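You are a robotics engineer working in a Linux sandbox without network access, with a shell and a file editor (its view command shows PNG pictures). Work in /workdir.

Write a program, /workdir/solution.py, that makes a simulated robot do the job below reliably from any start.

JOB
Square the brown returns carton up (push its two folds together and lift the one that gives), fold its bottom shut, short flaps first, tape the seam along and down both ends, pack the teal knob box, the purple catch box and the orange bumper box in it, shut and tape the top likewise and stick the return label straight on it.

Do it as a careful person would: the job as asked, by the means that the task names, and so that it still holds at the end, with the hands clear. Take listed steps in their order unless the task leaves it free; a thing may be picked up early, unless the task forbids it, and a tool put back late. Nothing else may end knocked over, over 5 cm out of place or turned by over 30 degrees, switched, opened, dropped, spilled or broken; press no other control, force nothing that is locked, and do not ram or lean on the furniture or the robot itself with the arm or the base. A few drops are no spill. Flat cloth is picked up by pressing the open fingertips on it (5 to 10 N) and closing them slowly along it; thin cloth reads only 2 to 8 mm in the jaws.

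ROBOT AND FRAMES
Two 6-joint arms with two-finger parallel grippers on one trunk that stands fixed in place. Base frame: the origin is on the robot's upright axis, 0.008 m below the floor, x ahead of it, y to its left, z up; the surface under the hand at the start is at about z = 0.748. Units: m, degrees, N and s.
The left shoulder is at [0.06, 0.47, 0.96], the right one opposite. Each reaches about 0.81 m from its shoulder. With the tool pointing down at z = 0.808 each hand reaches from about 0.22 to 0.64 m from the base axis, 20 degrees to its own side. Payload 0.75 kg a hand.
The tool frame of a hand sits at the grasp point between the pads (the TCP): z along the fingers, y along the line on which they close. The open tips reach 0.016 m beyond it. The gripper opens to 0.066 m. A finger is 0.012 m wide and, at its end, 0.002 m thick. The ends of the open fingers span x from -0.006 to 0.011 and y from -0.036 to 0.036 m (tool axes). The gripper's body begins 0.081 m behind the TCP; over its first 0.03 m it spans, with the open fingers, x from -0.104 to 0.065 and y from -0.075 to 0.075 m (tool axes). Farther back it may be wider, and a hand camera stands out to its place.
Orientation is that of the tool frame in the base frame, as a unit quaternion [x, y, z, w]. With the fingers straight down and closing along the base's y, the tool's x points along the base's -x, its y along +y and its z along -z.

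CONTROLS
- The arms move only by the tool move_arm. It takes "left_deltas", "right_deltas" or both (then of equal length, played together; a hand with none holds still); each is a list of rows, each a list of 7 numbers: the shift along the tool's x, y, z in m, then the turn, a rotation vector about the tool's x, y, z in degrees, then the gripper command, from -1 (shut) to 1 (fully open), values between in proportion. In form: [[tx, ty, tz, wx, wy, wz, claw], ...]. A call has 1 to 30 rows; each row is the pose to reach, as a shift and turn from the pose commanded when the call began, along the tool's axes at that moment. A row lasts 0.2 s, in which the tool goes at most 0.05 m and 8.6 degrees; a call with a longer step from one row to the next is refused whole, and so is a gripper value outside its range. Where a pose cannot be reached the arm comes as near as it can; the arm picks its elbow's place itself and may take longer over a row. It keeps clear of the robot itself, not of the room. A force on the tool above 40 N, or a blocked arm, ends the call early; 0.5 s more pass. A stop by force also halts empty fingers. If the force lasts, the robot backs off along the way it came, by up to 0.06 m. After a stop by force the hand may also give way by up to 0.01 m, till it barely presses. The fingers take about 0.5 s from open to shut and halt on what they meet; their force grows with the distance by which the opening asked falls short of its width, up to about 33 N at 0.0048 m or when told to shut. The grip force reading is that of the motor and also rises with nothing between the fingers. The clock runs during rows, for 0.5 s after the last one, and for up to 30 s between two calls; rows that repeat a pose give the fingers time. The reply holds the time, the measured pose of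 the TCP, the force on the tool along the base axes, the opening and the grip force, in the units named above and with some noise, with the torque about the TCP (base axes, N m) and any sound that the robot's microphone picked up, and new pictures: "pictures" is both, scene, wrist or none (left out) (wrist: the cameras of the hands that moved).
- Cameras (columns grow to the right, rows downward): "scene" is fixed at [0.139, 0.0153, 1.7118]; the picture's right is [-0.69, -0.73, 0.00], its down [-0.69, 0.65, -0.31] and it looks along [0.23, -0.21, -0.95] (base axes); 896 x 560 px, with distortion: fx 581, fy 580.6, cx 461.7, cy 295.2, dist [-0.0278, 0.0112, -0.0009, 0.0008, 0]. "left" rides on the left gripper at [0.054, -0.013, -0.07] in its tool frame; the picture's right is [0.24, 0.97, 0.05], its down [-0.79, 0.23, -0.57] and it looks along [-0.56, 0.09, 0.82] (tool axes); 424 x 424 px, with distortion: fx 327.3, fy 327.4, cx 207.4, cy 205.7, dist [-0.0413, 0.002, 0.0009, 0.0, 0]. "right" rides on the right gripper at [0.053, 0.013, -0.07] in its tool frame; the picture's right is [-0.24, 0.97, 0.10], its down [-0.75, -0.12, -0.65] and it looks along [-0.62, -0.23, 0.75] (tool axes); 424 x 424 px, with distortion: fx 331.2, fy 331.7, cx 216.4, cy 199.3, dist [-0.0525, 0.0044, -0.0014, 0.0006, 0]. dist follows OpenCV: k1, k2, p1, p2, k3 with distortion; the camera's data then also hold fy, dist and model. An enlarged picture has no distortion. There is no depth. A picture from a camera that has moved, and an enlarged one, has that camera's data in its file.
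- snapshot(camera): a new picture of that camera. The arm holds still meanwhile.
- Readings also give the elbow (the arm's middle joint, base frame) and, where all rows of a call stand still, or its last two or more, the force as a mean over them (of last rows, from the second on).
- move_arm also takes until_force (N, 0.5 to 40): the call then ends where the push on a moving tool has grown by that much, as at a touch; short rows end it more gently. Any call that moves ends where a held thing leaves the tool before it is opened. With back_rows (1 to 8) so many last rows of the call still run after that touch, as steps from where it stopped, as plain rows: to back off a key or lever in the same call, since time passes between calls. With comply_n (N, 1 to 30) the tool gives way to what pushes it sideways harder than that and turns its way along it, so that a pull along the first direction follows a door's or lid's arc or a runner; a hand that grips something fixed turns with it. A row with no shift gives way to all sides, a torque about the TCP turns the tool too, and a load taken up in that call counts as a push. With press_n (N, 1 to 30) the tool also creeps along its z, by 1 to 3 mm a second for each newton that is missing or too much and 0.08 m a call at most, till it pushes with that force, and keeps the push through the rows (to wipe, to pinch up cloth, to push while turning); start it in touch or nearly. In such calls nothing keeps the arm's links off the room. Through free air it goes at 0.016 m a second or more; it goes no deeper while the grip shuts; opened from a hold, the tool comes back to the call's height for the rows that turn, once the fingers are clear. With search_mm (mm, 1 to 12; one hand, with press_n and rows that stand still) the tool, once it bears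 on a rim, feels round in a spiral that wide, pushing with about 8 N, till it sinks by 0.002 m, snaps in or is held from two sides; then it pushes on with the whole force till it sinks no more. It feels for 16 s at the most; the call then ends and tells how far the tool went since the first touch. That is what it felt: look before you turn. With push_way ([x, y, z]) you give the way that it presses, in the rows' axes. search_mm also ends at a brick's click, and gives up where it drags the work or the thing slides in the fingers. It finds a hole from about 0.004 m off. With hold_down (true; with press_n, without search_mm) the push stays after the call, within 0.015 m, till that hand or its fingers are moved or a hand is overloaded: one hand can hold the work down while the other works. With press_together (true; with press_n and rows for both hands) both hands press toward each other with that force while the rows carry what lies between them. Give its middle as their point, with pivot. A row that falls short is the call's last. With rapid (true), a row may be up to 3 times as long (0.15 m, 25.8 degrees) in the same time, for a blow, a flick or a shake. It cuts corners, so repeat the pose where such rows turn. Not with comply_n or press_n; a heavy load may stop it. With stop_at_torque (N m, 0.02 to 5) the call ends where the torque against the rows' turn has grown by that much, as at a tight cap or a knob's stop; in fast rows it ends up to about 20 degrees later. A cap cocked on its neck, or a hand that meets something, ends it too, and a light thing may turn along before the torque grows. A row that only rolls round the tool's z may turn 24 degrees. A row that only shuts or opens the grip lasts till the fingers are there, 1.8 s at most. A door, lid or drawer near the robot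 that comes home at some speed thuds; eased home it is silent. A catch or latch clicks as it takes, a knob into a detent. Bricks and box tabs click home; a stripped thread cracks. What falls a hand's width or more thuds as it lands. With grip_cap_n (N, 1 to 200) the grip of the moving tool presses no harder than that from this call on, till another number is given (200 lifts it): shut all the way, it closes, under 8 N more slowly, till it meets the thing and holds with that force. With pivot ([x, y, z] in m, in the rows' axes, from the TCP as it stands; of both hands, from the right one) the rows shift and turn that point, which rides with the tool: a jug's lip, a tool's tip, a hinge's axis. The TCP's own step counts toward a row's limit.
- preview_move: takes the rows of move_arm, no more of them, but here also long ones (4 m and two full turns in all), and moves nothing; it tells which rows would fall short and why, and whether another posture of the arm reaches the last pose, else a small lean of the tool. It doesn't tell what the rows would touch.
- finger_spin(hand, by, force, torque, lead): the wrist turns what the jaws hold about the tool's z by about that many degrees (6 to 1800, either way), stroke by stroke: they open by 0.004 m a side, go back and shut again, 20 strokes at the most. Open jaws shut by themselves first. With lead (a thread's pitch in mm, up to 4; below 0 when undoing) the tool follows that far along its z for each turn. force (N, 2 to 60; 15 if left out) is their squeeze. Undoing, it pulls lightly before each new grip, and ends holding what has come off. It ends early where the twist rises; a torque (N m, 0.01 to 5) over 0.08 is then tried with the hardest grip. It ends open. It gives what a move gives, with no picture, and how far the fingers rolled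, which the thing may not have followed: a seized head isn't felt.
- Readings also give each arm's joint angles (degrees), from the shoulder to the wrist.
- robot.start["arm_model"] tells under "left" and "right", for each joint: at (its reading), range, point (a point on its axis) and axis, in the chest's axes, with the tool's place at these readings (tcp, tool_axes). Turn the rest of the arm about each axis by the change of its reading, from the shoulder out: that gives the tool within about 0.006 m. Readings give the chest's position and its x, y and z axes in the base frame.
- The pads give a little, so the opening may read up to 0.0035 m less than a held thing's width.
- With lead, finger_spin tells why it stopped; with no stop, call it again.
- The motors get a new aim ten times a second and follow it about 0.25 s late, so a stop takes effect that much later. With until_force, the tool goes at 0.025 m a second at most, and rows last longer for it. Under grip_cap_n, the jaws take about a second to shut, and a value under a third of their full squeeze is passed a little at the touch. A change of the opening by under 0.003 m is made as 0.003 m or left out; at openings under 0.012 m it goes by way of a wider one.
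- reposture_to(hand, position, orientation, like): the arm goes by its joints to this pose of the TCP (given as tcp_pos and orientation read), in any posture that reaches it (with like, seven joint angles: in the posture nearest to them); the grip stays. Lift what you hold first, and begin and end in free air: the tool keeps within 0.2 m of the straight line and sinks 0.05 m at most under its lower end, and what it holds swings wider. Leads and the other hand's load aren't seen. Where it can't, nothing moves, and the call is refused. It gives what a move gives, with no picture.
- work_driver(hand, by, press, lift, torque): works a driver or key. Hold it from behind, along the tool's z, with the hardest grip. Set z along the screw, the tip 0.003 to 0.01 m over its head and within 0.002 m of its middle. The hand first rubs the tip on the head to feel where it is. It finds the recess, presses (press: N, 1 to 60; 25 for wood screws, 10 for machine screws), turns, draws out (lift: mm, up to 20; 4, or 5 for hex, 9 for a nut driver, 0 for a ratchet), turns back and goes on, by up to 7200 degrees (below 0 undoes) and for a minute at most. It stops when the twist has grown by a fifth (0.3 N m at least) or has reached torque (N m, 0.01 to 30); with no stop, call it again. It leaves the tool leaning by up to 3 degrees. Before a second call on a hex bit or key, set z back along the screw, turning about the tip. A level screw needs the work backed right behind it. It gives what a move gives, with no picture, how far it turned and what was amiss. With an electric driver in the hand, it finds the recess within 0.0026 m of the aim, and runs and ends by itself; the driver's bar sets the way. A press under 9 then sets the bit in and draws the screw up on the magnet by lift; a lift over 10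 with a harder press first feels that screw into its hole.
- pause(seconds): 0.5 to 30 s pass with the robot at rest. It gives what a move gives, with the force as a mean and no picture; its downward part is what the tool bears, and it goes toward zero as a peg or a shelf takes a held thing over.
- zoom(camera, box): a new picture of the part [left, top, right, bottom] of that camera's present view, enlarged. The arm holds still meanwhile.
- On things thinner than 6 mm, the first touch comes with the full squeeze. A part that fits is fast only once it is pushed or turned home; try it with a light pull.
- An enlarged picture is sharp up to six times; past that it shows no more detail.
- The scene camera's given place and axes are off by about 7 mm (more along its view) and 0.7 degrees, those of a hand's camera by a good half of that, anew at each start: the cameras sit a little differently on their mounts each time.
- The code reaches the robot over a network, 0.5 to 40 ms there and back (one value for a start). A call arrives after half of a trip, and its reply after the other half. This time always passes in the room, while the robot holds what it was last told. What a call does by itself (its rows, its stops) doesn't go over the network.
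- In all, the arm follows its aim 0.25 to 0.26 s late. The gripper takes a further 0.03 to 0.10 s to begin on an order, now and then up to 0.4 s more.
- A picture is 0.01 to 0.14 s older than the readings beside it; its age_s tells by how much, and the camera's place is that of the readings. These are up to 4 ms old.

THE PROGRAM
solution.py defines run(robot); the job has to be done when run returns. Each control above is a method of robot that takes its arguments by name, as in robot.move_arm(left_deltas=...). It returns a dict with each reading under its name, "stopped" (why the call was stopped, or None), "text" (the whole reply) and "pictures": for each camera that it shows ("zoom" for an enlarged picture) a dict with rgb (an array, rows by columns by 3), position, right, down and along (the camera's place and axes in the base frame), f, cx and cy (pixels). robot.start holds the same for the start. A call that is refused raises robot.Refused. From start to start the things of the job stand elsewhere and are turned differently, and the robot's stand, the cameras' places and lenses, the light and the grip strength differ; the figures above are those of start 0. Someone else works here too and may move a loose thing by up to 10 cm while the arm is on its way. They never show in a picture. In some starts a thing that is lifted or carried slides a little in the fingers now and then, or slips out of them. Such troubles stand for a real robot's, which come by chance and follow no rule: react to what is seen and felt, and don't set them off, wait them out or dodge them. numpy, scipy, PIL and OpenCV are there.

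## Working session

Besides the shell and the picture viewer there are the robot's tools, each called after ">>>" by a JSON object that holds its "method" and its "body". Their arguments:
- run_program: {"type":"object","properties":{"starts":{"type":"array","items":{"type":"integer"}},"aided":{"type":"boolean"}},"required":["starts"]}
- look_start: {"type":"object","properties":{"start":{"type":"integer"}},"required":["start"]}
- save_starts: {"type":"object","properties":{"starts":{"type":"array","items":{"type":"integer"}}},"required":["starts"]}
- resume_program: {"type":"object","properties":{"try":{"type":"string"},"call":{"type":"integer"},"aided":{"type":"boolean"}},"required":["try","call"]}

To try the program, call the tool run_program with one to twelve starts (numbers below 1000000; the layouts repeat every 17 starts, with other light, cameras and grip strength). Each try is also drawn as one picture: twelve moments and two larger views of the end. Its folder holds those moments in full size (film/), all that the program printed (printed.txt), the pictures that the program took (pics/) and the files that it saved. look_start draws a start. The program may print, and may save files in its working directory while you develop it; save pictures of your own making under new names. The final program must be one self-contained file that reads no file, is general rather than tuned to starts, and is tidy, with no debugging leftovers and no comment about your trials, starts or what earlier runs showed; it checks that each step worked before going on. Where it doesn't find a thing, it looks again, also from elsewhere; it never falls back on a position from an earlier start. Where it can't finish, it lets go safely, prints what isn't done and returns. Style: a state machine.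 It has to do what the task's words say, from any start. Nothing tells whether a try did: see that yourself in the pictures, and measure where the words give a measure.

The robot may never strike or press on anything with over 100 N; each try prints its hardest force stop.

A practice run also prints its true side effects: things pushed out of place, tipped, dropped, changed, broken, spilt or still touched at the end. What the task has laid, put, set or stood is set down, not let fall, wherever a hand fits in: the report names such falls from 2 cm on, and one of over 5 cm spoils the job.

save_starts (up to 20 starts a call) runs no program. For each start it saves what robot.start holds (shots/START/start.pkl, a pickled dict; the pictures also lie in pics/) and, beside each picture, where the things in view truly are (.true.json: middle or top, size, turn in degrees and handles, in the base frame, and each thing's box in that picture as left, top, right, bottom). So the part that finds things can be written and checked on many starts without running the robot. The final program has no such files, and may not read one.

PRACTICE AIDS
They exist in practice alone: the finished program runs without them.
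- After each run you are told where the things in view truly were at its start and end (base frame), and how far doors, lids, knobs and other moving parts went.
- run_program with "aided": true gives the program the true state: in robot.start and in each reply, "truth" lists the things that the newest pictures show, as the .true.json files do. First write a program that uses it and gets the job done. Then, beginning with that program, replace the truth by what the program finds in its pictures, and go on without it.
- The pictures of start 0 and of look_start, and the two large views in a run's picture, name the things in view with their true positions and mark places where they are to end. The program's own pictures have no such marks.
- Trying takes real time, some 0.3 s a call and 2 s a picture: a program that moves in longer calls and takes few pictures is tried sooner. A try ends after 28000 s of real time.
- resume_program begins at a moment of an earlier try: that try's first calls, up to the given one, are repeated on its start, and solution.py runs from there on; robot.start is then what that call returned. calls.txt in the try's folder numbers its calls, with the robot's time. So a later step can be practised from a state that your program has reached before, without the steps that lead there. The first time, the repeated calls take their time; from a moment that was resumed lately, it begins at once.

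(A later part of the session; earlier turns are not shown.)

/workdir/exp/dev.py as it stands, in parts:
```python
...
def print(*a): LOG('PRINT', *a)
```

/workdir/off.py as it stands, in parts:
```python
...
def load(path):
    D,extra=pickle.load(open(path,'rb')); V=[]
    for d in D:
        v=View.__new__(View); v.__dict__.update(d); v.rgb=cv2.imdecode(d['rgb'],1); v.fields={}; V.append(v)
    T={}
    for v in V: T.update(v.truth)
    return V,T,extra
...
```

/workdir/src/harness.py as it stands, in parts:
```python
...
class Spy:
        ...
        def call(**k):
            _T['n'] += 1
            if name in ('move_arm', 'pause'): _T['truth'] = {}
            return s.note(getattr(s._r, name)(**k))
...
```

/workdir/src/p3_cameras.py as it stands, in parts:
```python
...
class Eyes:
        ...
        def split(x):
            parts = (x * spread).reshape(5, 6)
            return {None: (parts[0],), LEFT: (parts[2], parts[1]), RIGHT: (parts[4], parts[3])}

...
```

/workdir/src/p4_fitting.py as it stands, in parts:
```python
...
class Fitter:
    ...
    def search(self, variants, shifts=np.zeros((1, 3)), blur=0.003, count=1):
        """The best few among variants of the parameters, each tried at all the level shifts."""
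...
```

```bash
cd /workdir && cat src/p9c_job.py src/q_run.py src/harness.py build.sh exp/dev.py
```

```text
# ---------------------------------------------------------------- the job

MOST_SETBACKS = 4  # in one state before the job is given up
MOST_VISITS = 25  # to one state for one task
MOST_MOVES = 7  # of the carton for one task
SQUARING, BOTTOM, TURNING, TOP = "squaring up", "taping the bottom shut", "turning over", "taping the top shut"


class State(enum.Enum):
    SURVEY = enum.auto()
    MAKE_ROOM = enum.auto()
    OPEN_UP = enum.auto()
    SQUARE = enum.auto()
    SET_IN_PLACE = enum.auto()
    FOLD_SHORT = enum.auto()
    CREASE_SHORT = enum.auto()
    FOLD_LONG = enum.auto()
    TAKE_GUN = enum.auto()
    TAPE = enum.auto()
    RETURN_GUN = enum.auto()
    CHECK_TAPE = enum.auto()
    TURN_OVER = enum.auto()
    PACK = enum.auto()
    TAKE_LABEL = enum.auto()
    STICK_LABEL = enum.auto()
    RUB_LABEL = enum.auto()
    RECOVER = enum.auto()
    WITHDRAW = enum.auto()
    DONE = enum.auto()


class Job:
    """The state machine. Each state has a method of its name that returns the next state.

    A state that finds that its step has not worked raises Setback; it is then begun anew by way of RECOVER.
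    """

    def __init__(self, robot):
        self.mover = Mover(robot)
        self.bench = Bench(self.mover)
        self.to_do = [SQUARING, BOTTOM, TURNING, *BOXES, TOP, LABEL]
        self.flaps, self.taping = SHORT_FLAPS + LONG_FLAPS, Taping()  # still to be folded and taped on this side
        self.spot = None  # where the carton is to stand for the next task
        self.gun_home = self.gun_left_at = None
        self.interrupted = State.SURVEY
        self.visits, self.setbacks, self.moves = Counter(), Counter(), Counter()

    @property
    def carton(self):
        return self.bench.things[CARTON]

    @property
    def step(self):
        return self.interrupted, len(self.to_do)

    def in_place(self):
        """Whether the carton stands where the next task can be done."""
        if self.carton.posture != self.spot.posture:
            return False
        return alike(self.carton.params, self.spot.params, 0.8) or self.to_do[0] != TURNING and min(
            standing_ease(self.bench, self.carton), work_ease(self.mover, self.carton)) > 0.35

    def next_work(self):
        """The state that goes on with the carton once it stands in place."""
        if self.to_do[0] not in (BOTTOM, TOP):
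            return State.TURN_OVER if self.to_do[0] == TURNING else State.PACK
        if not self.flaps:
            return State.TAKE_GUN
        if self.flaps[0] in LONG_FLAPS:
            return State.FOLD_LONG
        return State.FOLD_SHORT if self.carton.flaps[self.flaps[0]] < HALF_FOLDED else State.CREASE_SHORT

    def holds(self, name):
        return any(arm.cargo.name == name for arm in self.mover.arms.values())

    def advance(self, state):
        """Carries out a state and returns the next one."""
        visit = state, len(self.to_do)
        self.visits[visit] += state not in (State.RECOVER, State.WITHDRAW)
        try:
            require(self.visits[visit] <= MOST_VISITS, "the work does not get on")
            return getattr(self, state.name.lower())()
        except Exception as trouble:  # whatever it is, the hands are to let go safely
            return self.set_back(state, trouble)

    def set_back(self, state, trouble):
        """Counts a setback; after too many in one step, the job is wound up."""
        print(f"Setback in {state.name}: {trouble}")
        if state is not State.RECOVER:
            self.interrupted = state
        self.setbacks[self.step] += 1
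        if self.setbacks[self.step] > MOST_SETBACKS:
            if self.interrupted is State.WITHDRAW:
                return State.DONE
            self.interrupted = State.WITHDRAW
        return State.RECOVER

    def survey(self):
        for hand in HANDS:
            self.mover.anchor(hand)
        self.bench.survey()
        self.gun_home = self.gun_left_at = self.bench.things[GUN].params
        LOG("edge", self.bench.edge)
        return State.MAKE_ROOM

    def make_room(self):
        bench = self.bench
        goal = place_to_open(bench)
        LOG("drag", (goal - bench.things[FLAT].params)[:2])
        clear_boxes(bench, opening_room(self.mover, goal))
        if np.linalg.norm(goal - bench.things[FLAT].params) > 0.01:
            drag_flat(bench, goal)
        return State.OPEN_UP

    def open_up(self):
        pop_open(self.bench, (0, -0.0015, 0.001)[self.setbacks[self.step] % 3])
        return State.SQUARE

    def square(self):
        overfold(self.bench)
        require(abs(self.carton.corner - 90) < 10, "the carton is not square")
        self.to_do.remove(SQUARING)
        return State.SET_IN_PLACE

    def set_in_place(self):
        bench, carton, task = self.bench, self.carton, self.to_do[0]
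        if self.spot is None:
            self.spot = turning_spot(bench, carton) if task == TURNING else work_spot(bench, BOTTOM_UP if task == BOTTOM else UPRIGHT)
        if self.in_place():
            return self.next_work()
        self.moves[task] += 1
        require(self.moves[task] <= MOST_MOVES, "the carton does not come to stand where it should")
        if task in (BOTTOM, TEAL) and min(carton.flaps[LONG_FLAPS]) < UNFOLDED:
            stand = next_stand(bench, self.spot)
            clear_boxes(bench, [stand.footprint(), self.spot.footprint(HAND_ROOM)])
            carry_by_flap(bench, stand)
        else:
            stand = self.spot
            clear_boxes(bench, sliding_room(carton, stand) + turning_room(stand) * (task == TURNING), [name for name in BOXES if name in self.to_do])
            slide(bench, stand)
        return State.SET_IN_PLACE

    def fold_short(self):
        fold_flap(self.bench, self.flaps[0])
        return State.SET_IN_PLACE

    def crease_short(self):
        crease_flap(self.bench, self.flaps[0])
        self.flaps.pop(0)
        return State.SET_IN_PLACE

    def fold_long(self):
        fold_flap(self.bench, self.flaps[0])
        self.flaps.pop(0)
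        return State.SET_IN_PLACE

    def take_gun(self):
        if not self.holds(GUN):
            grip_gun(self.bench)
            found = self.bench.things[GUN].params
            if self.gun_left_at is not None and not alike(found, self.gun_left_at):
                self.gun_home = found  # someone else has given it a new place
            self.gun_left_at = None
            lift_gun(self.bench)
        return State.TAPE if self.taping.to_do else State.RETURN_GUN

    def tape(self):
        if not self.holds(GUN):
            return State.TAKE_GUN
        if self.in_place():
            tape_seam(self.bench, self.taping)
        return State.RETURN_GUN

    def return_gun(self):
        if self.holds(GUN):
            lay_gun(self.bench, self.gun_home)
        found = self.bench.look(GUN, [RIGHT]).params
        if not alike(found, self.gun_home, 1.8):
            return State.TAKE_GUN
        self.gun_left_at = found
        return State.CHECK_TAPE

    def check_tape(self):
        if self.taping.to_do:
            return State.SET_IN_PLACE
        self.taping.to_do = missing_strokes(self.bench, self.taping)
        require(not self.taping.to_do, "some tape is missing")
        self.flaps, self.taping, self.spot = SHORT_FLAPS + LONG_FLAPS, Taping(), None
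        return State.SET_IN_PLACE if self.to_do.pop(0) == BOTTOM else State.TAKE_LABEL

    def turn_over(self):
        if self.in_place():
            clear_boxes(self.bench, turning_room(self.carton))
            turn_over(self.bench)
        if self.carton.posture == UPRIGHT:
            self.to_do.remove(TURNING)
            self.spot = None
        return State.SET_IN_PLACE

    def pack(self):
        pack_box(self.bench, self.bench.things[self.to_do[0]])
        self.to_do.pop(0)
        return State.PACK if self.to_do[0] in BOXES else State.FOLD_SHORT

    def take_label(self):
        take_label(self.bench)
        return State.STICK_LABEL

    def stick_label(self):
        if not self.holds(LABEL):
            return State.TAKE_LABEL
        stick_label(self.bench)
        return State.RUB_LABEL

    def rub_label(self):
        if abs(rub_label(self.bench)) < 5:
            self.to_do.remove(LABEL)
        return State.WITHDRAW

    def recover(self):
        self.bench.free_hands()
        for hand, arm in self.mover.arms.items():
            if arm.cargo.name in BOXES:
                put_box_back(self.bench, hand)
        if self.interrupted is not State.WITHDRAW:
            self.bench.find_carton()
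        if self.interrupted in (State.OPEN_UP, State.SQUARE):
            return State.OPEN_UP if CARTON in self.bench.things else State.MAKE_ROOM
        if self.interrupted in (State.FOLD_SHORT, State.CREASE_SHORT, State.FOLD_LONG, State.PACK):
            return State.SET_IN_PLACE
        return self.interrupted

    def withdraw(self):
        if self.holds(GUN):
            lay_gun(self.bench, self.gun_home)
        for hand, arm in self.mover.arms.items():
            if arm.cargo is not EMPTY:
                self.mover.let_down([hand])
                self.bench.free_hands()
        self.bench.park()
        return State.DONE


def run(robot):
    job, state = Job(robot), State.SURVEY
    while state is not State.DONE:
        state = job.advance(state)
    if job.to_do:
        print("Not done:", ", ".join(job.to_do))


# ======== DEV HARNESS
import pickle, time, json, traceback, base64, zlib, io
np.set_printoptions(precision=3, suppress=True, linewidth=220)
_log = open('log.txt', 'w'); _T = {'t': 0, 'n': 0, 'truth': {}, 'views': 0, 'w0': time.time()}
def LOG(*a):
    _log.write(f"[{_T['n']} {_T['t']:.0f}] " + ' '.join(f'{x:.3g}' if isinstance(x, (float, np.floating)) else '(' + ' '.join(f'{v:.3f}' if abs(v) < 2 and v else f'{v:.0f}' for v in x.ravel()) + ')' if isinstance(x, np.ndarray) else str(x) for x in a) + (TELL(a) if a[0] in ('carton', 'find', 'T') else '') + '\n'); _log.flush()
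def TELL(a):
    T = _T['truth']; o = []
    if a[0] == 'find':
        t = T.get({FLAT: 'c', GUN: 'red tape gun'}.get(a[1], a[1]))
        return f" | {t['centre']} {t['yaw']}" if t else ''
    for k, t in T.items():
        if 'now' in t and k[:2] == 'c ' and abs(t['now']) > 1.5 and 'back wall' not in k and 'right wall' not in k: o.append(''.join(w[0] for w in k.split()[1:3]).upper() + f"={t['now']:.0f}")
        elif k == 'c': o.append(f"{t['centre']} y{t['yaw']} t{t['tilt']}")
    return ' | ' + ' '.join(sorted(o)) if o else ''
def TRACE(mover, bench, shot=False, at=None):
    e = [((mover.true_pose(h)[0] - mover.arms[h].pose[0]) * 1000).round() + 0.0 for h in HANDS]
    if shot: bench.eyes.scene((mover.true_pose(LEFT)[0] + mover.true_pose(RIGHT)[0]) / 2 if at is None else at, 0.25)
    g, c, o = _T['truth'].get('red tape gun'), _T['truth'].get('c'), []
    if shot and g and c and mover.arms[RIGHT].cargo.name == GUN:
        k = bench.things[CARTON]; yaw = k.yaw + wrap(c['yaw'] - k.yaw, 180); al, ac = heading(yaw), heading(yaw + 90)
        mid = c['centre'] + ac * 0.0768 * np.sign((k.centre - c['centre']) @ ac) + 0.0525 * Z
        u = unit(vec(*g['centre']) - g['handles'][0]); v = unit(np.cross(u, ac)); rol = g['centre'] + 0.1295 * u - 0.0755 * v - mid
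        p, ax = mover.true_pose(RIGHT); nom = (p + ax @ HELD_GUN.nose - k.top()) @ k.axes; tr = vec(rol @ al, rol @ ac, rol[2])
        o = ['ROL', str((tr * 1000).round().astype(int).tolist()).replace(' ', ''), 'd', str(((tr - nom) * 1000).round().astype(int).tolist()).replace(' ', ''), f"lean{math.degrees(math.atan2(u @ al, -u[2])) - 10.4:.0f} t{g['tilt']} w{mover.opening(RIGHT) * 1000:.1f} g{mover.reading['right_grasp_force']:.0f}"]
    LOG('T' if shot else 't', *[str(x.astype(int).tolist()).replace(' ','') for x in e], *o)
class Spy:
    def __init__(s, r):
        s._r = r; s.Refused = r.Refused; s.start = r.start; s.note(r.start)
    def note(s, r):
        _T['t'] = r.get('time_s', _T['t'])
        if r.get('truth'): _T['truth'] = {**_T['truth'], **{t['name'].replace('brown returns carton', 'c').strip(): t for t in r['truth']}}
        if 'left_tcp_pos' in r:
            with open('readings.txt', 'a') as f: f.write(json.dumps([_T['n']] + [r.get(h + k) for h in HANDS for k in ('_tcp_pos', '_force', '_gripper_width')], default=list) + '\n')
        ex = {k: v for k, v in r.items() if not k.startswith(('left_', 'right_', 'chest')) and 'allow' not in k and 'taken' not in k and 'times;' not in k and k not in ('text', 'pictures', 'truth', 'time_s', 'arm_model', 'stops so far') and v is not None}
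        if ex: LOG('  !!', ex)
        return r
    def __getattr__(s, name):
        def call(**k):
            _T['n'] += 1
            if name in ('move_arm', 'pause'): _T['truth'] = {}
            return s.note(getattr(s._r, name)(**k))
        return call
def DUMP(tag, views, **extra):
    out = []
    for v in views:
        d = dict(v.__dict__); d['fields'] = {}; d['rgb'] = cv2.imencode('.png', v.rgb)[1]; out.append(d)
    if 'others' in extra: extra['others'] = [tuple(s) for s in extra['others']]
    pickle.dump((out, extra), open(f"look_{_T['n']:03d}_{tag}.pkl", 'wb'))
_view = Eyes.view
def _view2(s, *a):
    v = _view(s, *a); v.truth = _T['truth']; return v
Eyes.view = _view2
class _P(pickle.Pickler):
    def persistent_id(s, o):
        if isinstance(o, Spy): return ('robot',)
        if o is EMPTY: return ('g', 'EMPTY')
        if isinstance(o, type) and globals().get(o.__name__) is o: return ('g', o.__name__)
        if isinstance(o, Thing): return ('thing', o.name, o.params)
        if isinstance(o, np.ndarray) and o.dtype == np.uint8: return ('img', o.shape)
class _U(pickle.Unpickler):
    def persistent_load(s, k):
        if k[0] == 'robot': return s.robot
        if k[0] == 'g': return globals()[k[1]]
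        if k[0] == 'img': return np.zeros(k[1], np.uint8)
        t = things_of_the_job()[k[1]]; t.params = k[2]; return t
def SAVE(tag, obj):
    with open(f"state_{_T['n']:03d}.pkl", 'wb') as f: _P(f).dump((_T['n'], tag, obj))
    LOG('==== STATE', tag)
def RESTORE(robot):
    u = _U(io.BytesIO(zlib.decompress(base64.b64decode(STATE)))); u.robot = robot; _T['n'], tag, obj = u.load(); return tag, obj
_S = []
def SPOT(*a):
    if a: return _S.append(float(a[0]))
    o = _S.copy(); _S.clear(); return o
_play = Mover.play
def _play2(s, steps, *a, **k):
    _play(s, steps, *a, **k)
    if 'left_moment' in s.reading:
        with open('kp.txt', 'a') as f:
            for h in steps:
                p, ax = s.arms[h].sent; qr = s.read_joints(h)
                f.write(json.dumps([h, nearest(inverse(h, p + TIPS_PAST_TCP * ax[:, 2], ax), qr), qr, s.reading[h + '_force'], s.reading[h + '_moment'], _T['n']], default=list) + '\n')
Mover.play = _play2
#!/bin/bash
# build.sh STOPSTATE [state.pkl] [extra.py] -> solution.py (dev)
cd /workdir; cat src/p?_*.py src/p9?_*.py src/harness.py > solution.py
python3 -c "
import sys,zlib,base64
print('STATE =', repr(base64.b64encode(zlib.compress(open(sys.argv[1],'rb').read()))) if len(sys.argv)>1 and sys.argv[1]!='-' else None)" $2 >> solution.py
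echo "STOP = '$1'" >> solution.py
cat exp/dev.py $3 >> solution.py; python3 -m py_compile solution.py
_sb = Job.set_back
def _sb2(job, state, e):
    LOG('FAIL', '<'.join(f.name for f in traceback.extract_tb(e.__traceback__)[:0:-1] if f.name not in ('play', '_play2', 'require')), repr(e)[:150]); job.bench.eyes.scene(vec(0.42, -0.15, 0.8), 0.4); LOG('T')
    if not isinstance(e, (Setback, job.mover.robot.Refused)): LOG(traceback.format_exc()[-400:]); return State.DONE
    return _sb(job, state, e)
Job.set_back = _sb2
def run(robot):
    robot = Spy(robot)
    if STATE: tag, job = RESTORE(robot); state = State[tag]
    else: job, state = Job(robot), State.SURVEY
    for _ in range(170):
        SAVE(state.name, job)
        if state.name in (STOP, 'DONE'): break
        state = job.advance(state)
    LOG('TODO', job.to_do)
def print(*a): LOG('PRINT', *a)
```

```bash
cd /workdir && ./TT '087*'; ./TT '089*'; ./TT '090*'; echo; ls runs | tail -30
```

```text
087_1@210 FW -51>-8,1 w23.2 r3; fs 98>33,-1 r5; ns 30>-106,4 r7; s NW -17>-60,-1 w22.3 r2; bare[] 
087_1@515 s s FW -55>-11,1 w23.7 r5; fs 101>32,-6 r5; ns 30>-100,-2 r7; s s NW -18>-64,-3 w22.2 r3; bare[]
087_2@207 FW -52>-10,-4 w23.7 r1; FW -57>-10,-1 w23.5 r3; fs 100>32,-1 r4; ns 31>-107,5 r7; NW -20>-59,1 w22.5 r2; s bare[] 
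087_2@533 s FW -58>-14,1 w23.7 r2; fs 101>34,-5 r5; ns 35>-101,2 r7; s s NW -11>-54,1 w22.1 r5; bare[]
087_4@240 FW -51>0,5 w23.1 r4; fs 95>26,-8 r4; ns 31>-104,-8 r7; s NW -16>-61,-10 w22.4 r3; bare[] 
087_4@602 FW -50>-7,0 w23.1 r3; fs 97>28,0 r4; ns 27>-104,0 r7; s s NW -21>-62,-6 w22.4 r4; bare[]
087_9@258 FW -47>6,1 w23.1 r4; fs 97>32,-10 r4; ns 30>-106,-8 r7; s NW -18>-60,-13 w22.4 r3; bare[] 
087_9@594 s s FW -52>-6,2 w23.3 r4; fs 91>24,-2 r5; ns 19>-132,-9 r7; s s NW -19>-65,-6 w22.4 r4; bare[]
089_204@211 FW -55>-12,-5 w23.0 r2; fs 106>40,-5 r4; s ns 49>-91,-14 r0; ns 49>-91,-16 r0; NW -19>-65,-19 w23.0 r0; NW -20>-67,-15 w23.0 r0; bare[122222233] 
089_204@337 fs 98>30,-7 r5; ns 33>-103,-2 r7; s NW -18>-60,-11 w22.2 r3; bare[2] 
089_204@414 ns 33>-104,-3 r8; s bare[] 
089_204@686 s s FW -56>-10,-2 w23.5 r4; fs 96>31,-3 r5; ns 28>-128,-9 r7; s s NW -21>-66,0 w22.2 r4; bare[]
089_209@268 FW -52>-4,4 w23.0 r3; fs 101>27,2 r4; ns 26>-127,-5 r8; s NW -18>-60,-7 w22.4 r3; bare[]
089_210@186 FW -51>-3,6 w22.9 r3; fs 99>34,11 r5; ns 25>-108,15 r7; s NW -17>-63,4 w22.3 r3; bare[] 
089_210@498 s FW -59>-10,4 w23.2 r3; fs 101>38,-1 r5; ns 34>-99,0 r7; s s NW -19>-67,-1 w22.3 r4; bare[]
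089_211@233 FW -55>-8,3 w23.0 r3; fs 104>37,1 r5; ns 33>-100,7 r7; s NW -11>-49,-2 w21.8 r3; bare[]
089_215@206 FW -56>-8,-2 w23.8 r0; FW -57>-12,2 w23.5 r1; 
089_215@246 fs 102>38,-7 r4; ns 37>-100,-5 r9; s NW -1>-51,-22 w22.4 r4; bare[] 
089_215@560 s ns 29>-106,-4 r8; s s NW -10>-56,-12 w22.4 r4; bare[0] 
089_215@663 FW -56>-12,5 w24.0 r1; FW -61>-17,10 w24.0 r1; s bare[]
089_216@210 FW -38>15,-48 w22.9 r0; FW -45>15,-32 w22.9 r0; fs 93>27,-48 r0; fs 96>28,-35 r0; 
089_216@265 fs 94>31,-4 r5; ns 29>-103,-1 r7; s NW -15>-58,-13 w22.4 r3; bare[00] 
089_216@343 FW -51>-7,-1 w22.9 r3; s bare[] 
089_216@604 FW -40>9,-51 w22.9 r0; FW -43>7,-45 w22.9 r0; fs 93>27,-49 r0; fs 93>24,-54 r0; 
089_216@657 fs 99>32,-68 r0; 
089_216@690 
089_216@711 
089_216@732
089_220@212 FW -47>6,8 w23.4 r4; fs 96>26,4 r0; fs 96>29,5 r2; ns 24>-105,8 r7; NW -12>-56,17 w22.3 r0; NW -13>-56,14 w22.7 r0; s bare[33] 
089_220@322 NW -15>-57,-1 w22.3 r0; NW -13>-57,-2 w22.7 r0; bare[33] 
089_220@389 NW -14>-56,-2 w22.3 r0; NW -11>-58,-4 w22.7 r0; bare[33] 
089_220@457 NW -13>-57,1 w22.3 r0; NW -11>-59,0 w22.3 r1; s bare[3] 
089_220@524 NW -15>-56,-4 w22.3 r0; NW -10>-56,-4 w22.7 r0; bare[3]
090_209@218 FW -49>2,0 w23.0 r4; 
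090_209@252 
090_209@273 s 
090_209@302 fs 96>27,-3 r5; ns 27>-104,-4 r7; NW -25>-68,-20 w22.4 r1; NW -25>-72,-39 w22.4 r0; s bare[]
090_211@234 FW -53>-6,-7 w22.9 r1; s s FW -52>-7,-6 w23.3 r1; 
090_211@281 fs 114>50,3 r4; ns 42>-94,13 r10; ns -60>-40,13 r4; s bare[0033] 
090_211@364 FW -58>-14,-6 w24.1 r0; FW -65>-22,-11 w25.2 r0; 
090_211@407 fs 109>46,6 r4; ns 42>-92,0 r8; s NW -27>-71,-9 w21.5 r2; bare[00] 
090_211@489 FW -61>-16,0 w25.1 r0; FW -62>-19,-3 w24.8 r0; bare[00] 
090_211@558 FW -61>-16,4 w25.2 r1; s FW -63>-18,-4 w25.0 r0; bare[0] 
090_211@627 FW -60>-16,2 w25.1 r0; FW -63>-18,-2 w25.0 r0; bare[0]
090_215@208 FW -56>-11,8 w23.5 r0; FW -64>-18,12 w24.0 r0; 
090_215@255 fs 111>52,-3 r2; s 
090_215@288 
090_215@309 
090_215@355 ns 48>-91,5 r8; s NW -15>-58,-9 w21.6 r3; bare[1] 
090_215@426 fs 86>19,-6 r4; s bare[] 
090_215@747 s FW -59>-14,2 w23.0 r2; 
090_215@776 
090_215@800 
090_215@821 
090_215@842 s
090_216@218 FW -51>-3,-1 w22.9 r3; fs 97>30,-6 r5; ns 27>-127,-5 r7; s NW -18>-61,-12 w22.4 r3; bare[] 
090_216@523 s s FW -53>-9,1 w23.1 r4; FW 4>12,8 w21.8 r2; ns 44>-94,2 r9; s s NW -19>-60,-12 w21.6 r4; bare[]
090_220@236 FW -53>-7,3 w23.8 r3; fs 111>43,-4 r4; s ns 19>-132,-18 r1; s ns 36>-98,-17 r0; s NW -28>-74,-29 w22.7 r1; NW -26>-70,-31 w23.4 r0; bare[1222223] 
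090_220@351 fs 100>32,3 r5; 
090_220@384 
090_220@405 
090_220@426 
090_220@447 s
090_231@214 FW -55>-9,4 w23.0 r3; fs 104>38,8 r4; ns 32>-101,10 r8; s NW -17>-56,-2 w21.8 r3; bare[] 
090_231@528 s FW -61>-16,1 w23.0 r3; s 
090_231@556 s 
090_231@577 
090_231@606 fs 91>22,-2 r4; ns 36>-98,-2 r7; s s NW -26>-69,-4 w22.1 r3; bare[]
090_234@218 FW -57>-11,2 w23.0 r3; 
090_234@251 
090_234@272 
090_234@293 s 
090_234@322 fs 89>24,-4 r4; ns 30>-101,-1 r7; s NW -28>-73,-2 w22.2 r2; bare[] 
090_234@713 s s FW -52>-6,-2 w23.0 r7; fs 108>42,-4 r2; s ns 36>-99,-10 r2; 
090_234@771 
090_234@793 s ns 28>-98,-9 r1; 
090_234@827 
090_234@848 s
090_236@250 FW -50>-5,-7 w23.1 r1; FW -54>-8,-2 w23.4 r0; s fs 108>40,-7 r0; fs 109>43,-8 r0; 
090_236@307 fs 109>50,4 r4; ns 40>-97,8 r10; s NW -28>-67,-3 w21.9 r2; bare[00] 
090_236@391 FW -59>-14,0 w24.3 r1; s FW -68>-22,-6 w25.2 r0; bare[0] 
090_236@459 FW -66>-20,-4 w24.9 r0; FW -66>-21,-4 w25.2 r0; bare[0] 
090_236@532 FW -67>-22,-1 w25.2 r0; FW -71>-27,-9 w24.9 r0; bare[0] 
090_236@613 FW -67>-22,-1 w25.2 r0; FW -67>-18,-3 w24.9 r0; bare[0]
082_start5
082_start7
083_start13
084_start13
085_start13
085_start3
086_start10
086_start3
087_start1
087_start11
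087_start2
087_start4
087_start6
087_start9
088_start6
089_start204
089_start209
089_start210
089_start211
089_start215
089_start216
089_start220
090_start209
090_start211
090_start215
090_start216
090_start220
090_start231
090_start234
090_start236
```

```bash
cd /workdir && grep -n "GUN" src/p1_geometry.py src/p5_things.py src/p6_bench.py src/p7_carton.py | head -40; ls runs/090_start216 | head -30; tail -c 2500 runs/090_start216/printed.txt
```

```text
src/p5_things.py:14:GUN_HALF_THICKNESS = 0.029
src/p5_things.py:15:GUN_HANDLE = Slab(vec(-0.093, -0.017, 0), np.eye(3), vec(0.06, 0.011, 0.015))
src/p5_things.py:16:GUN_ROLL, GUN_ROLLER = vec(0.036, 0.009, 0), vec(0.141, -0.051, 0)
src/p5_things.py:45:    parts = [slab_outline(GUN_HANDLE, (16, 3, 4))]
src/p5_things.py:47:        parts += [ring_outline(GUN_ROLL + 0.024 * side, ROLL_RADIUS, 36),
src/p5_things.py:48:                  ring_outline(GUN_ROLL + 0.0255 * side, 0.038, 28),
src/p5_things.py:49:                  ring_outline(GUN_ROLLER + 0.026 * side, ROLLER_RADIUS, 16)]
src/p5_things.py:50:    for centre, radius, half in ((GUN_ROLL, ROLL_RADIUS, 0.024), (GUN_ROLLER, ROLLER_RADIUS, 0.026)):
src/p5_things.py:56:GUN_SHAPE = gun_shape()
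src/p5_things.py:157:GUN, LABEL, GUIDE = FIXTURES = ("tape gun", "return label", "leaflet")
src/p5_things.py:164:        Thing(GUN, rigid(assemble([GUN_SHAPE], GUN_HALF_THICKNESS * Z)), 0.052, range(-90, 91, 2), enough=0.26),
src/p6_bench.py:201:        self.edge = min(table_edge(views, self.table, self.others(GUN)), foot[0] - 0.33,
src/p6_bench.py:256:        views = [self.eyes.scene(self.middle(name), 0.3 if name in (FLAT, CARTON, GUN) else 0.2)]
calls.txt
film
film.png
kp.txt
log.txt
look_028_survey.pkl
look_032_teal.pkl
look_045_teal.pkl
look_058_purple.pkl
look_070_flat.pkl
look_099_carton.pkl
look_103_carton.pkl
look_114_carton.pkl
look_118_carton.pkl
look_131_carton.pkl
look_135_carton.pkl
look_145_carton.pkl
look_149_carton.pkl
look_162_carton.pkl
look_166_carton.pkl
look_176_carton.pkl
look_180_carton.pkl
look_193_carton.pkl
look_197_carton.pkl
look_210_carton.pkl
look_214_tape.pkl
look_222_carton.pkl
look_225_carton.pkl
look_268_tape.pkl
look_273_carton.pkl
```

```bash
cd /workdir && python3 - <<'E'
import re,glob
for d in sorted(glob.glob('runs/08[79]*')+glob.glob('runs/090*')):
    R=[]
    for l in open(d+'/log.txt'):
        if m:=re.search(r'T (\S+) (\S+) ROL (\S+) d (\S+) lean(\S+) t(\S+) w(\S+)',l): R.append(m.groups())
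        if (m:=re.search(r'\] rips (\d+)',l)) and len(R)>1:
            a,b=R[-2:]
            if eval(a[2])[0]>118 and abs(eval(a[2])[1])<25: print(d[5:].replace('start',''),'r'+m[1],*a[1:],'|',*b[2:])
            R=[]
E
python3 - <<'E'
import pickle,glob
f=sorted(glob.glob('/workdir/runs/089_start215/look_*_carton.pkl'))
for x in f:
    out,extra=pickle.load(open(x,'rb'))
    t=out[0]['truth'].get('red tape gun')
    if t and t['tilt']>30: print(x,t); break
E
```

```text
087_1 r3 [-8,2,-3] [125,-1,-51] [22,14,1] 5 92 23.2 | [128,1,-8] [26,14,1] 7 92 23.2
087_1 r5 [-8,5,-2] [127,-1,-55] [27,14,-2] 6 92 23.7 | [127,1,-11] [28,15,-1] 8 92 23.7
087_2 r1 [-14,10,8] [126,3,-52] [28,12,0] 5 93 23.7 | [126,-4,-10] [27,8,0] 6 92 23.7
087_2 r3 [-9,3,5] [127,2,-57] [27,12,-2] 5 93 23.5 | [126,-1,-10] [27,11,-1] 7 93 23.5
087_2 r2 [-11,8,-1] [127,1,-58] [30,3,-6] 6 90 23.7 | [127,1,-14] [30,4,-5] 8 89 23.9
087_4 r4 [-6,-1,3] [127,1,-51] [24,17,4] 6 93 23.1 | [122,5,0] [22,15,5] 8 93 23.1
087_4 r3 [-5,3,7] [124,1,-50] [23,12,3] 6 93 23.1 | [124,0,-7] [23,13,4] 8 93 23.1
087_9 r4 [-7,2,-4] [126,-2,-47] [24,17,5] 5 94 23.1 | [120,1,6] [23,14,7] 7 94 23.1
087_9 r4 [-8,5,5] [125,3,-52] [25,0,2] 6 91 23.3 | [126,2,-6] [26,1,3] 8 91 23.5
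089_204 r2 [-9,4,0] [128,-8,-55] [28,-7,-4] 5 89 23.0 | [125,-5,-12] [25,-4,-3] 6 90 23.0
089_204 r4 [-8,7,5] [126,2,-56] [27,6,-2] 6 92 23.5 | [124,-2,-10] [26,4,-1] 7 92 23.5
089_209 r3 [-7,1,5] [126,3,-52] [21,3,3] 4 90 23.0 | [125,4,-4] [22,4,3] 7 91 23.0
089_210 r3 [-5,2,-3] [127,6,-51] [24,-19,3] 6 80 22.9 | [127,6,-3] [25,-19,5] 9 80 22.9
089_210 r3 [-7,3,-5] [127,3,-59] [26,9,-4] 6 90 23.2 | [127,4,-10] [27,8,-3] 8 90 23.2
089_211 r3 [-4,-1,-4] [127,1,-55] [26,2,-1] 6 90 23.0 | [124,3,-8] [26,4,0] 8 90 23.3
089_215 r0 [-11,9,4] [126,-3,-56] [32,7,-1] 6 94 23.8 | [125,-2,-8] [33,8,0] 7 94 23.8
089_215 r1 [-9,7,5] [127,2,-57] [30,12,-3] 6 97 23.5 | [126,2,-12] [32,13,-3] 8 96 23.8
089_215 r1 [-16,17,-3] [123,4,-56] [22,5,-3] 2 90 24.0 | [125,5,-12] [15,9,-2] 3 91 23.0
089_215 r1 [-17,18,-2] [126,8,-61] [24,9,-8] 3 91 24.0 | [126,10,-17] [15,16,-6] 3 93 23.0
089_216 r3 [-6,1,-2] [126,1,-51] [21,7,0] 6 90 22.9 | [126,-1,-7] [22,3,0] 8 90 22.9
089_220 r4 [-8,4,5] [127,5,-47] [28,-5,6] 5 87 23.4 | [120,8,6] [27,-6,7] 6 87 23.4
090_209 r4 [-3,0,8] [129,0,-49] [32,5,4] 4 91 23.0 | [123,0,2] [39,5,5] 5 91 23.0
090_211 r1 [-3,-2,9] [127,-3,-53] [32,7,1] 4 92 22.9 | [128,-7,-6] [37,5,3] 8 89 23.1
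090_211 r1 [-9,6,8] [127,-1,-52] [39,8,0] 5 89 23.3 | [125,-6,-7] [40,6,2] 8 88 23.7
090_211 r0 [-16,16,-3] [128,-2,-58] [46,5,-6] 5 87 24.1 | [130,-6,-14] [50,1,-5] 7 85 24.2
090_211 r0 [-23,26,-3] [129,-6,-65] [56,0,-12] 6 84 25.2 | [129,-11,-22] [57,-4,-11] 7 83 25.2
090_211 r0 [-22,21,-4] [127,1,-61] [52,7,-7] 5 86 25.1 | [130,0,-16] [56,6,-6] 8 85 25.1
090_211 r0 [-21,19,-4] [128,-6,-62] [53,2,-10] 6 85 24.8 | [128,-3,-19] [55,4,-9] 8 84 25.0
090_211 r1 [-21,21,-5] [128,6,-61] [54,10,-7] 6 86 25.2 | [128,4,-16] [55,9,-6] 7 85 25.2
090_211 r0 [-20,19,-4] [129,-5,-63] [55,3,-11] 6 85 25.0 | [129,-4,-18] [55,3,-9] 8 84 25.0
090_211 r0 [-22,20,-3] [129,1,-60] [54,7,-7] 6 86 25.1 | [128,2,-16] [54,8,-7] 7 85 25.1
090_211 r0 [-21,19,-5] [127,-3,-63] [54,4,-11] 6 85 25.0 | [129,-2,-18] [57,4,-10] 8 84 25.1
090_215 r0 [-11,7,6] [126,8,-56] [34,16,-4] 3 94 23.5 | [128,8,-11] [36,16,-3] 5 94 23.5
090_215 r0 [-20,21,5] [127,14,-64] [37,24,-10] 0 95 24.0 | [127,12,-18] [34,23,-9] 1 95 23.2
090_215 r2 [-10,10,1] [129,4,-59] [41,7,-7] 3 93 23.0 | [128,2,-14] [41,9,-6] 5 92 23.0
090_216 r3 [-7,3,6] [123,-1,-51] [19,28,2] 2 97 22.9 | [125,-1,-3] [22,29,1] 5 97 23.1
090_216 r4 [-9,8,8] [126,6,-53] [32,15,-1] 4 94 23.1 | [126,1,-9] [32,14,0] 6 92 23.1
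090_216 r2 [1,-7,-5] [122,1,4] [17,15,3] 14 92 21.8 | [60,8,12] [25,13,5] 17 91 22.4
090_220 r3 [-6,4,7] [128,5,-53] [36,17,1] 5 95 23.8 | [128,3,-7] [38,19,2] 7 93 23.8
090_231 r3 [-8,8,-2] [123,3,-55] [24,19,-2] 3 93 23.0 | [124,4,-9] [26,19,-1] 5 93 23.0
090_231 r3 [-8,9,0] [127,6,-61] [30,16,-10] 4 92 23.0 | [125,1,-16] [28,14,-9] 5 92 22.8
090_234 r3 [-3,-2,-1] [127,1,-57] [33,7,-3] 5 91 23.0 | [126,2,-11] [34,8,-1] 8 90 23.0
090_234 r7 [-3,2,9] [127,3,-52] [29,7,1] 4 92 23.0 | [127,-2,-6] [33,6,3] 8 89 23.2
090_236 r1 [-5,3,9] [129,-1,-50] [34,8,2] 5 92 23.1 | [127,-7,-5] [36,4,4] 8 88 23.1
090_236 r0 [-11,8,7] [127,2,-54] [38,11,0] 5 91 23.4 | [129,-2,-8] [43,10,1] 8 89 23.7
090_236 r1 [-19,12,-2] [127,4,-59] [45,11,-7] 5 89 24.3 | [129,0,-14] [51,5,-7] 8 86 24.3
090_236 r0 [-25,20,-4] [129,-4,-68] [59,0,-14] 6 85 25.2 | [128,-6,-22] [59,-2,-12] 7 84 25.2
090_236 r0 [-32,31,-3] [128,1,-66] [65,5,-12] 2 88 24.9 | [128,-4,-20] [58,3,-10] 2 88 24.0
090_236 r0 [-24,17,-4] [126,-4,-66] [56,1,-13] 6 85 25.2 | [129,-4,-21] [59,1,-13] 8 84 25.2
090_236 r0 [-31,30,-3] [129,4,-67] [55,8,-13] 2 88 25.2 | [130,-1,-22] [51,7,-11] 3 87 24.6
090_236 r0 [-31,30,-2] [130,-2,-71] [56,2,-18] 2 86 24.9 | [129,-9,-27] [51,0,-15] 4 85 24.3
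090_236 r0 [-31,30,-2] [128,6,-67] [57,9,-13] 3 88 25.2 | [128,-1,-22] [52,6,-11] 3 87 24.3
090_236 r0 [-24,17,-5] [128,0,-67] [59,5,-14] 7 85 24.9 | [127,-3,-18] [58,3,-13] 8 85 25.2
/workdir/runs/089_start215/look_210_carton.pkl {'name': 'red tape gun', 'centre': [0.535, -0.269, 1.046], 'size': [0.307, 0.125, 0.058], 'yaw': 61.0, 'tilt': 94, 'foot_top_z': [0.891, 1.202], 'handles': [[0.517, -0.265, 1.14]]}
```

```bash
cd /workdir && grep -n "ROL" runs/090_start236/log.txt | sed -n '1,2p;17,20p' | cut -c1-120; grep -n "ROL" runs/089_start215/log.txt | sed -n '1,2p' | cut -c1-120; ls runs/090_start236/pics | sed -n '1,3p'; ls runs/090_start236/pics | wc -l; sed -n '1,6p' runs/090_start236/calls.txt; cat mont.py; sed -n 40,56p src/p5_things.py
```

```text
126:[265 531] T [-3,0,3] [-5,3,9] ROL [129,-1,-50] d [34,8,2] lean5 t92 w23.1 g33 | BB=90 FB=90 FT=2 LB=92 LW=89 RB=93 [
127:[267 535] T [-3,0,3] [-8,3,5] ROL [127,-7,-5] d [36,4,4] lean8 t88 w23.1 g33 | BB=90 FB=90 FT=2 LB=92 LW=89 RB=93 [0
217:[415 775] T [0,1,4] [-25,20,-4] ROL [129,-4,-68] d [59,0,-14] lean6 t85 w25.2 g33 | BB=90 FB=90 LB=91 LW=88 RB=94 [0
218:[417 780] T [0,1,4] [-25,21,-7] ROL [128,-6,-22] d [59,-2,-12] lean7 t84 w25.2 g33 | BB=90 FB=90 LB=91 LW=88 RB=94 [
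248:[476 873] T [0,1,3] [-32,31,-3] ROL [128,1,-66] d [65,5,-12] lean2 t88 w24.9 g33 | BB=90 FB=90 LB=91 LW=88 RB=94 [0.
249:[478 878] T [0,1,4] [-28,26,-5] ROL [128,-4,-20] d [58,3,-10] lean2 t88 w24.0 g33 | BB=90 FB=90 LB=91 LW=88 RB=94 [0
100:[217 432] T [-5,2,-1] [-11,9,4] ROL [126,-3,-56] d [32,7,-1] lean6 t94 w23.8 | BB=90 FB=90 LB=90 LW=90 RB=93 [0.309,
101:[219 436] T [-5,2,-1] [-10,9,4] ROL [125,-2,-8] d [33,8,0] lean7 t94 w23.8 | BB=90 FB=90 LB=90 LW=90 RB=93 [0.309, -
000_left.json
000_left.png
000_right.json
534
1 0.8 s reposture_to
2 1.5 s reposture_to
3 7.7 s move_arm
4 7.7 s snapshot
5 7.7 s snapshot
6 13.9 s move_arm
#!/usr/bin/env python3
"""mont.py out cols width files... : montage"""
import sys
from PIL import Image, ImageDraw
out,cols,w=sys.argv[1],int(sys.argv[2]),int(sys.argv[3])
ims=[]
for f in sys.argv[4:]:
    im=Image.open(f).convert('RGB'); im=im.resize((w,int(im.height*w/im.width)),Image.LANCZOS)
    d=ImageDraw.Draw(im); n=f.split('/')[-1][:-4]; d.rectangle([0,0,7*len(n),12],fill='black'); d.text((1,0),n,fill='yellow'); ims.append(im)
rows=[ims[i:i+cols] for i in range(0,len(ims),cols)]
W=Image.new('RGB',(w*cols,sum(max(i.height for i in r) for r in rows)))
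y=0
for r in rows:
    for k,i in enumerate(r): W.paste(i,(k*w,y))
    y+=max(i.height for i in r)
W.save(out,quality=90)
    label = Slab(LABEL_HEIGHT * Z, np.eye(3), LABEL_HALF)
    return assemble([sheet_outline(label, (20, 14)), slab_outline(FEEDER, (8, 8, 5))])


def gun_shape():
    parts = [slab_outline(GUN_HANDLE, (16, 3, 4))]
    for side in (-Z, Z):
        parts += [ring_outline(GUN_ROLL + 0.024 * side, ROLL_RADIUS, 36),
                  ring_outline(GUN_ROLL + 0.0255 * side, 0.038, 28),
                  ring_outline(GUN_ROLLER + 0.026 * side, ROLLER_RADIUS, 16)]
    for centre, radius, half in ((GUN_ROLL, ROLL_RADIUS, 0.024), (GUN_ROLLER, ROLLER_RADIUS, 0.026)):
        parts += [solid(Slab(centre, turn(2, angle), vec(0.96 * radius, 0.255 * radius, half)))
                  for angle in range(0, 180, 30)]
    return assemble(parts)


GUN_SHAPE = gun_shape()
```

```bash
cd /workdir; ls runs/090_start236/pics | grep -v json | sed -n '95,135p' | tr '\n' ' '; grep -c -E "snapshot|zoom" runs/090_start236/calls.txt; python3 - <<'E'
import re
def picno(run,call):
    n=0
    for l in open(f'/workdir/runs/{run}/calls.txt'):
        a=l.split()
        if a[3] in('snapshot','zoom'): n+=1
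        if int(a[0])==call: return n,a
for r,c in (('090_start236',265),('090_start236',415),('089_start215',217)):
    print(picno(r,c))
E
```

```text
232_zoom.png 237_zoom.png 238_left.png 239_right.png 242_zoom.png 243_right.png 246_zoom.png 248_zoom.png 250_zoom.png 252_zoom.png 255_zoom.png 256_left.png 257_right.png 261_zoom.png 262_right.png 265_zoom.png 267_zoom.png 270_zoom.png 272_zoom.png 274_zoom.png 275_left.png 276_right.png 279_zoom.png 280_right.png 289_zoom.png 290_left.png 292_zoom.png 293_left.png 301_zoom.png 303_zoom.png 306_zoom.png 307_left.png 312_zoom.png 314_zoom.png 319_zoom.png 322_zoom.png 325_zoom.png 326_left.png 331_zoom.png 333_zoom.png 335_zoom.png 264
(120, ['265', '531.1', 's', 'zoom'])
(170, ['415', '775.4', 's', 'zoom'])
(103, ['217', '431.6', 's', 'zoom'])
```

```bash
cd /workdir && grep -n "ROL" runs/089_start210/log.txt | sed -n '1p' | cut -c1-60; N=$(grep "ROL" runs/089_start210/log.txt | sed -n '1p' | sed 's/\[\([0-9]*\) .*/\1/'); python3 mont.py v/a.jpg 2 620 runs/090_start236/pics/265_zoom.png runs/090_start236/pics/415_zoom.png runs/089_start215/pics/217_zoom.png runs/089_start210/pics/${N}_zoom.png
```

```text
94:[198 398] T [2,-1,1] [-5,2,-3] ROL [127,6,-51] d [24,-19,Traceback (most recent call last):
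  File "/workdir/mont.py", line 8, in <module>
    im=Image.open(f).convert('RGB'); im=im.resize((w,int(im.height*w/im.width)),Image.LANCZOS)
       ~~~~~~~~~~^^^
    fp = builtins.open(filename, "rb")
FileNotFoundError: [Errno 2] No such file or directory: 'runs/090_start236/pics/415_zoom.png'
```

View /workdir/v/a.jpg

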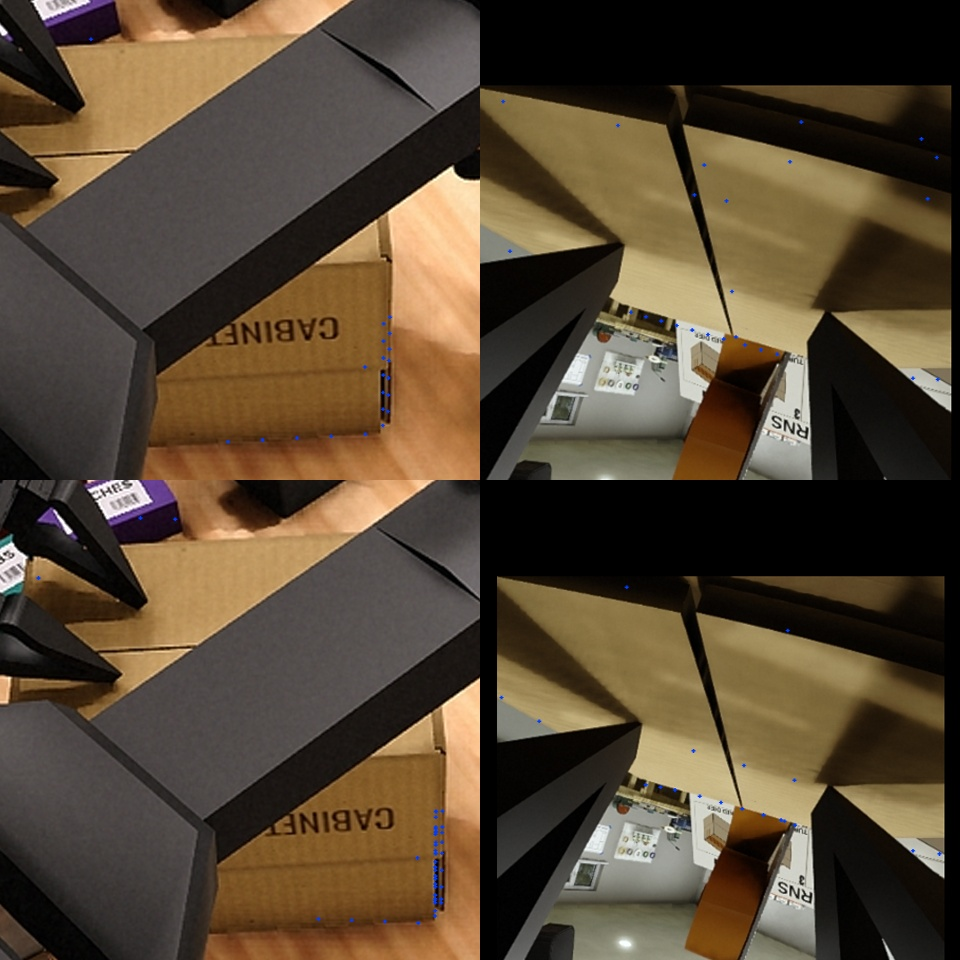

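```bash
cd /workdir && for r in 090_start211 090_start215 089_start215 087_start2; do echo $r $(grep "ROL \[12" runs/$r/log.txt | sed 's/\[\([0-9]*\) .*/\1/' | while read n; do [ -f runs/$r/pics/${n}_zoom.png ] && echo $n; done); done; python3 - <<'E'
import json,glob
for d in sorted(glob.glob('/workdir/runs/08[79]*')+glob.glob('/workdir/runs/090*')):
    j=json.load(open(d+'/pics/000_scene.json')); print(d[-12:],[round(x,2) for x in j['position']],end='; ')
E
```

```text
090_start211 250 252 262 503 516 574 641
090_start215 219 221 235
089_start215 219 694
087_start2 545 547
s/087_start1 [0.28, 0.09, 1.69]; /087_start11 [0.01, -0.2, 2.05]; s/087_start2 [0.08, 0.17, 1.69]; s/087_start4 [0.02, 0.0, 1.76]; s/087_start6 [-0.09, -0.12, 2.03]; s/087_start9 [0.06, 0.26, 2.01]; 089_start204 [0.04, -0.82, 1.31]; 089_start209 [0.14, -0.01, 1.69]; 089_start210 [-0.04, 0.18, 2.0]; 089_start211 [0.3, -0.08, 1.77]; 089_start215 [0.15, -0.63, 1.54]; 089_start216 [0.11, -0.31, 1.69]; 089_start220 [0.09, -0.08, 2.07]; 090_start209 [0.14, -0.01, 1.69]; 090_start211 [0.3, -0.08, 1.77]; 090_start215 [0.15, -0.63, 1.54]; 090_start216 [0.11, -0.31, 1.69]; 090_start220 [0.09, -0.08, 2.07]; 090_start231 [0.29, -0.2, 1.72]; 090_start234 [0.23, -0.2, 1.73]; 090_start236 [-0.16, -0.17, 1.99]; 
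```

```bash
cd /workdir && python3 mont.py v/a.jpg 3 440 runs/090_start211/pics/{250,503,574}_zoom.png runs/089_start215/pics/{219,694}_zoom.png runs/090_start215/pics/219_zoom.png
```

```text
(no output)
```

View /workdir/v/a.jpg

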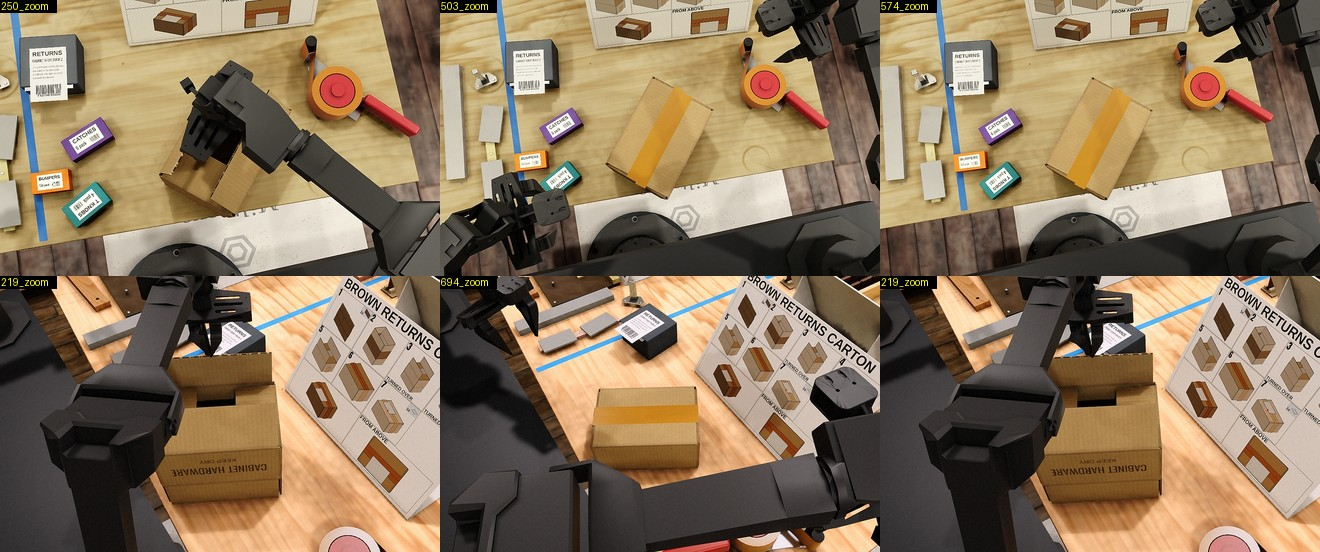

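```bash
cd /workdir && cat > PIC <<'E'
#!/usr/bin/env python3
# PIC run call... : paths of the pictures taken by these calls
import sys,glob
r=glob.glob('/workdir/runs/'+sys.argv[1].replace('_','_start'))[0]
pics=[p for p in sorted(glob.glob(r+'/pics/*.png'),key=lambda p:int(p.split('/')[-1].split('_')[0])) if '/000_' not in p]
calls=[int(l.split()[0]) for l in open(r+'/calls.txt') if l.split()[3] in('snapshot','zoom')]
print(*[pics[calls.index(int(c))] for c in sys.argv[2:]])
E
chmod +x PIC; python3 mont.py v/a.jpg 3 440 $(./PIC 090_236 265 415) $(./PIC 089_210 198) $(./PIC 089_215 217 219)  $(./PIC 089_204 $(grep "ROL \[12" runs/089_start204/log.txt | sed 's/\[\([0-9]*\) .*/\1/' | head -1))
```

```text
(no output)
```

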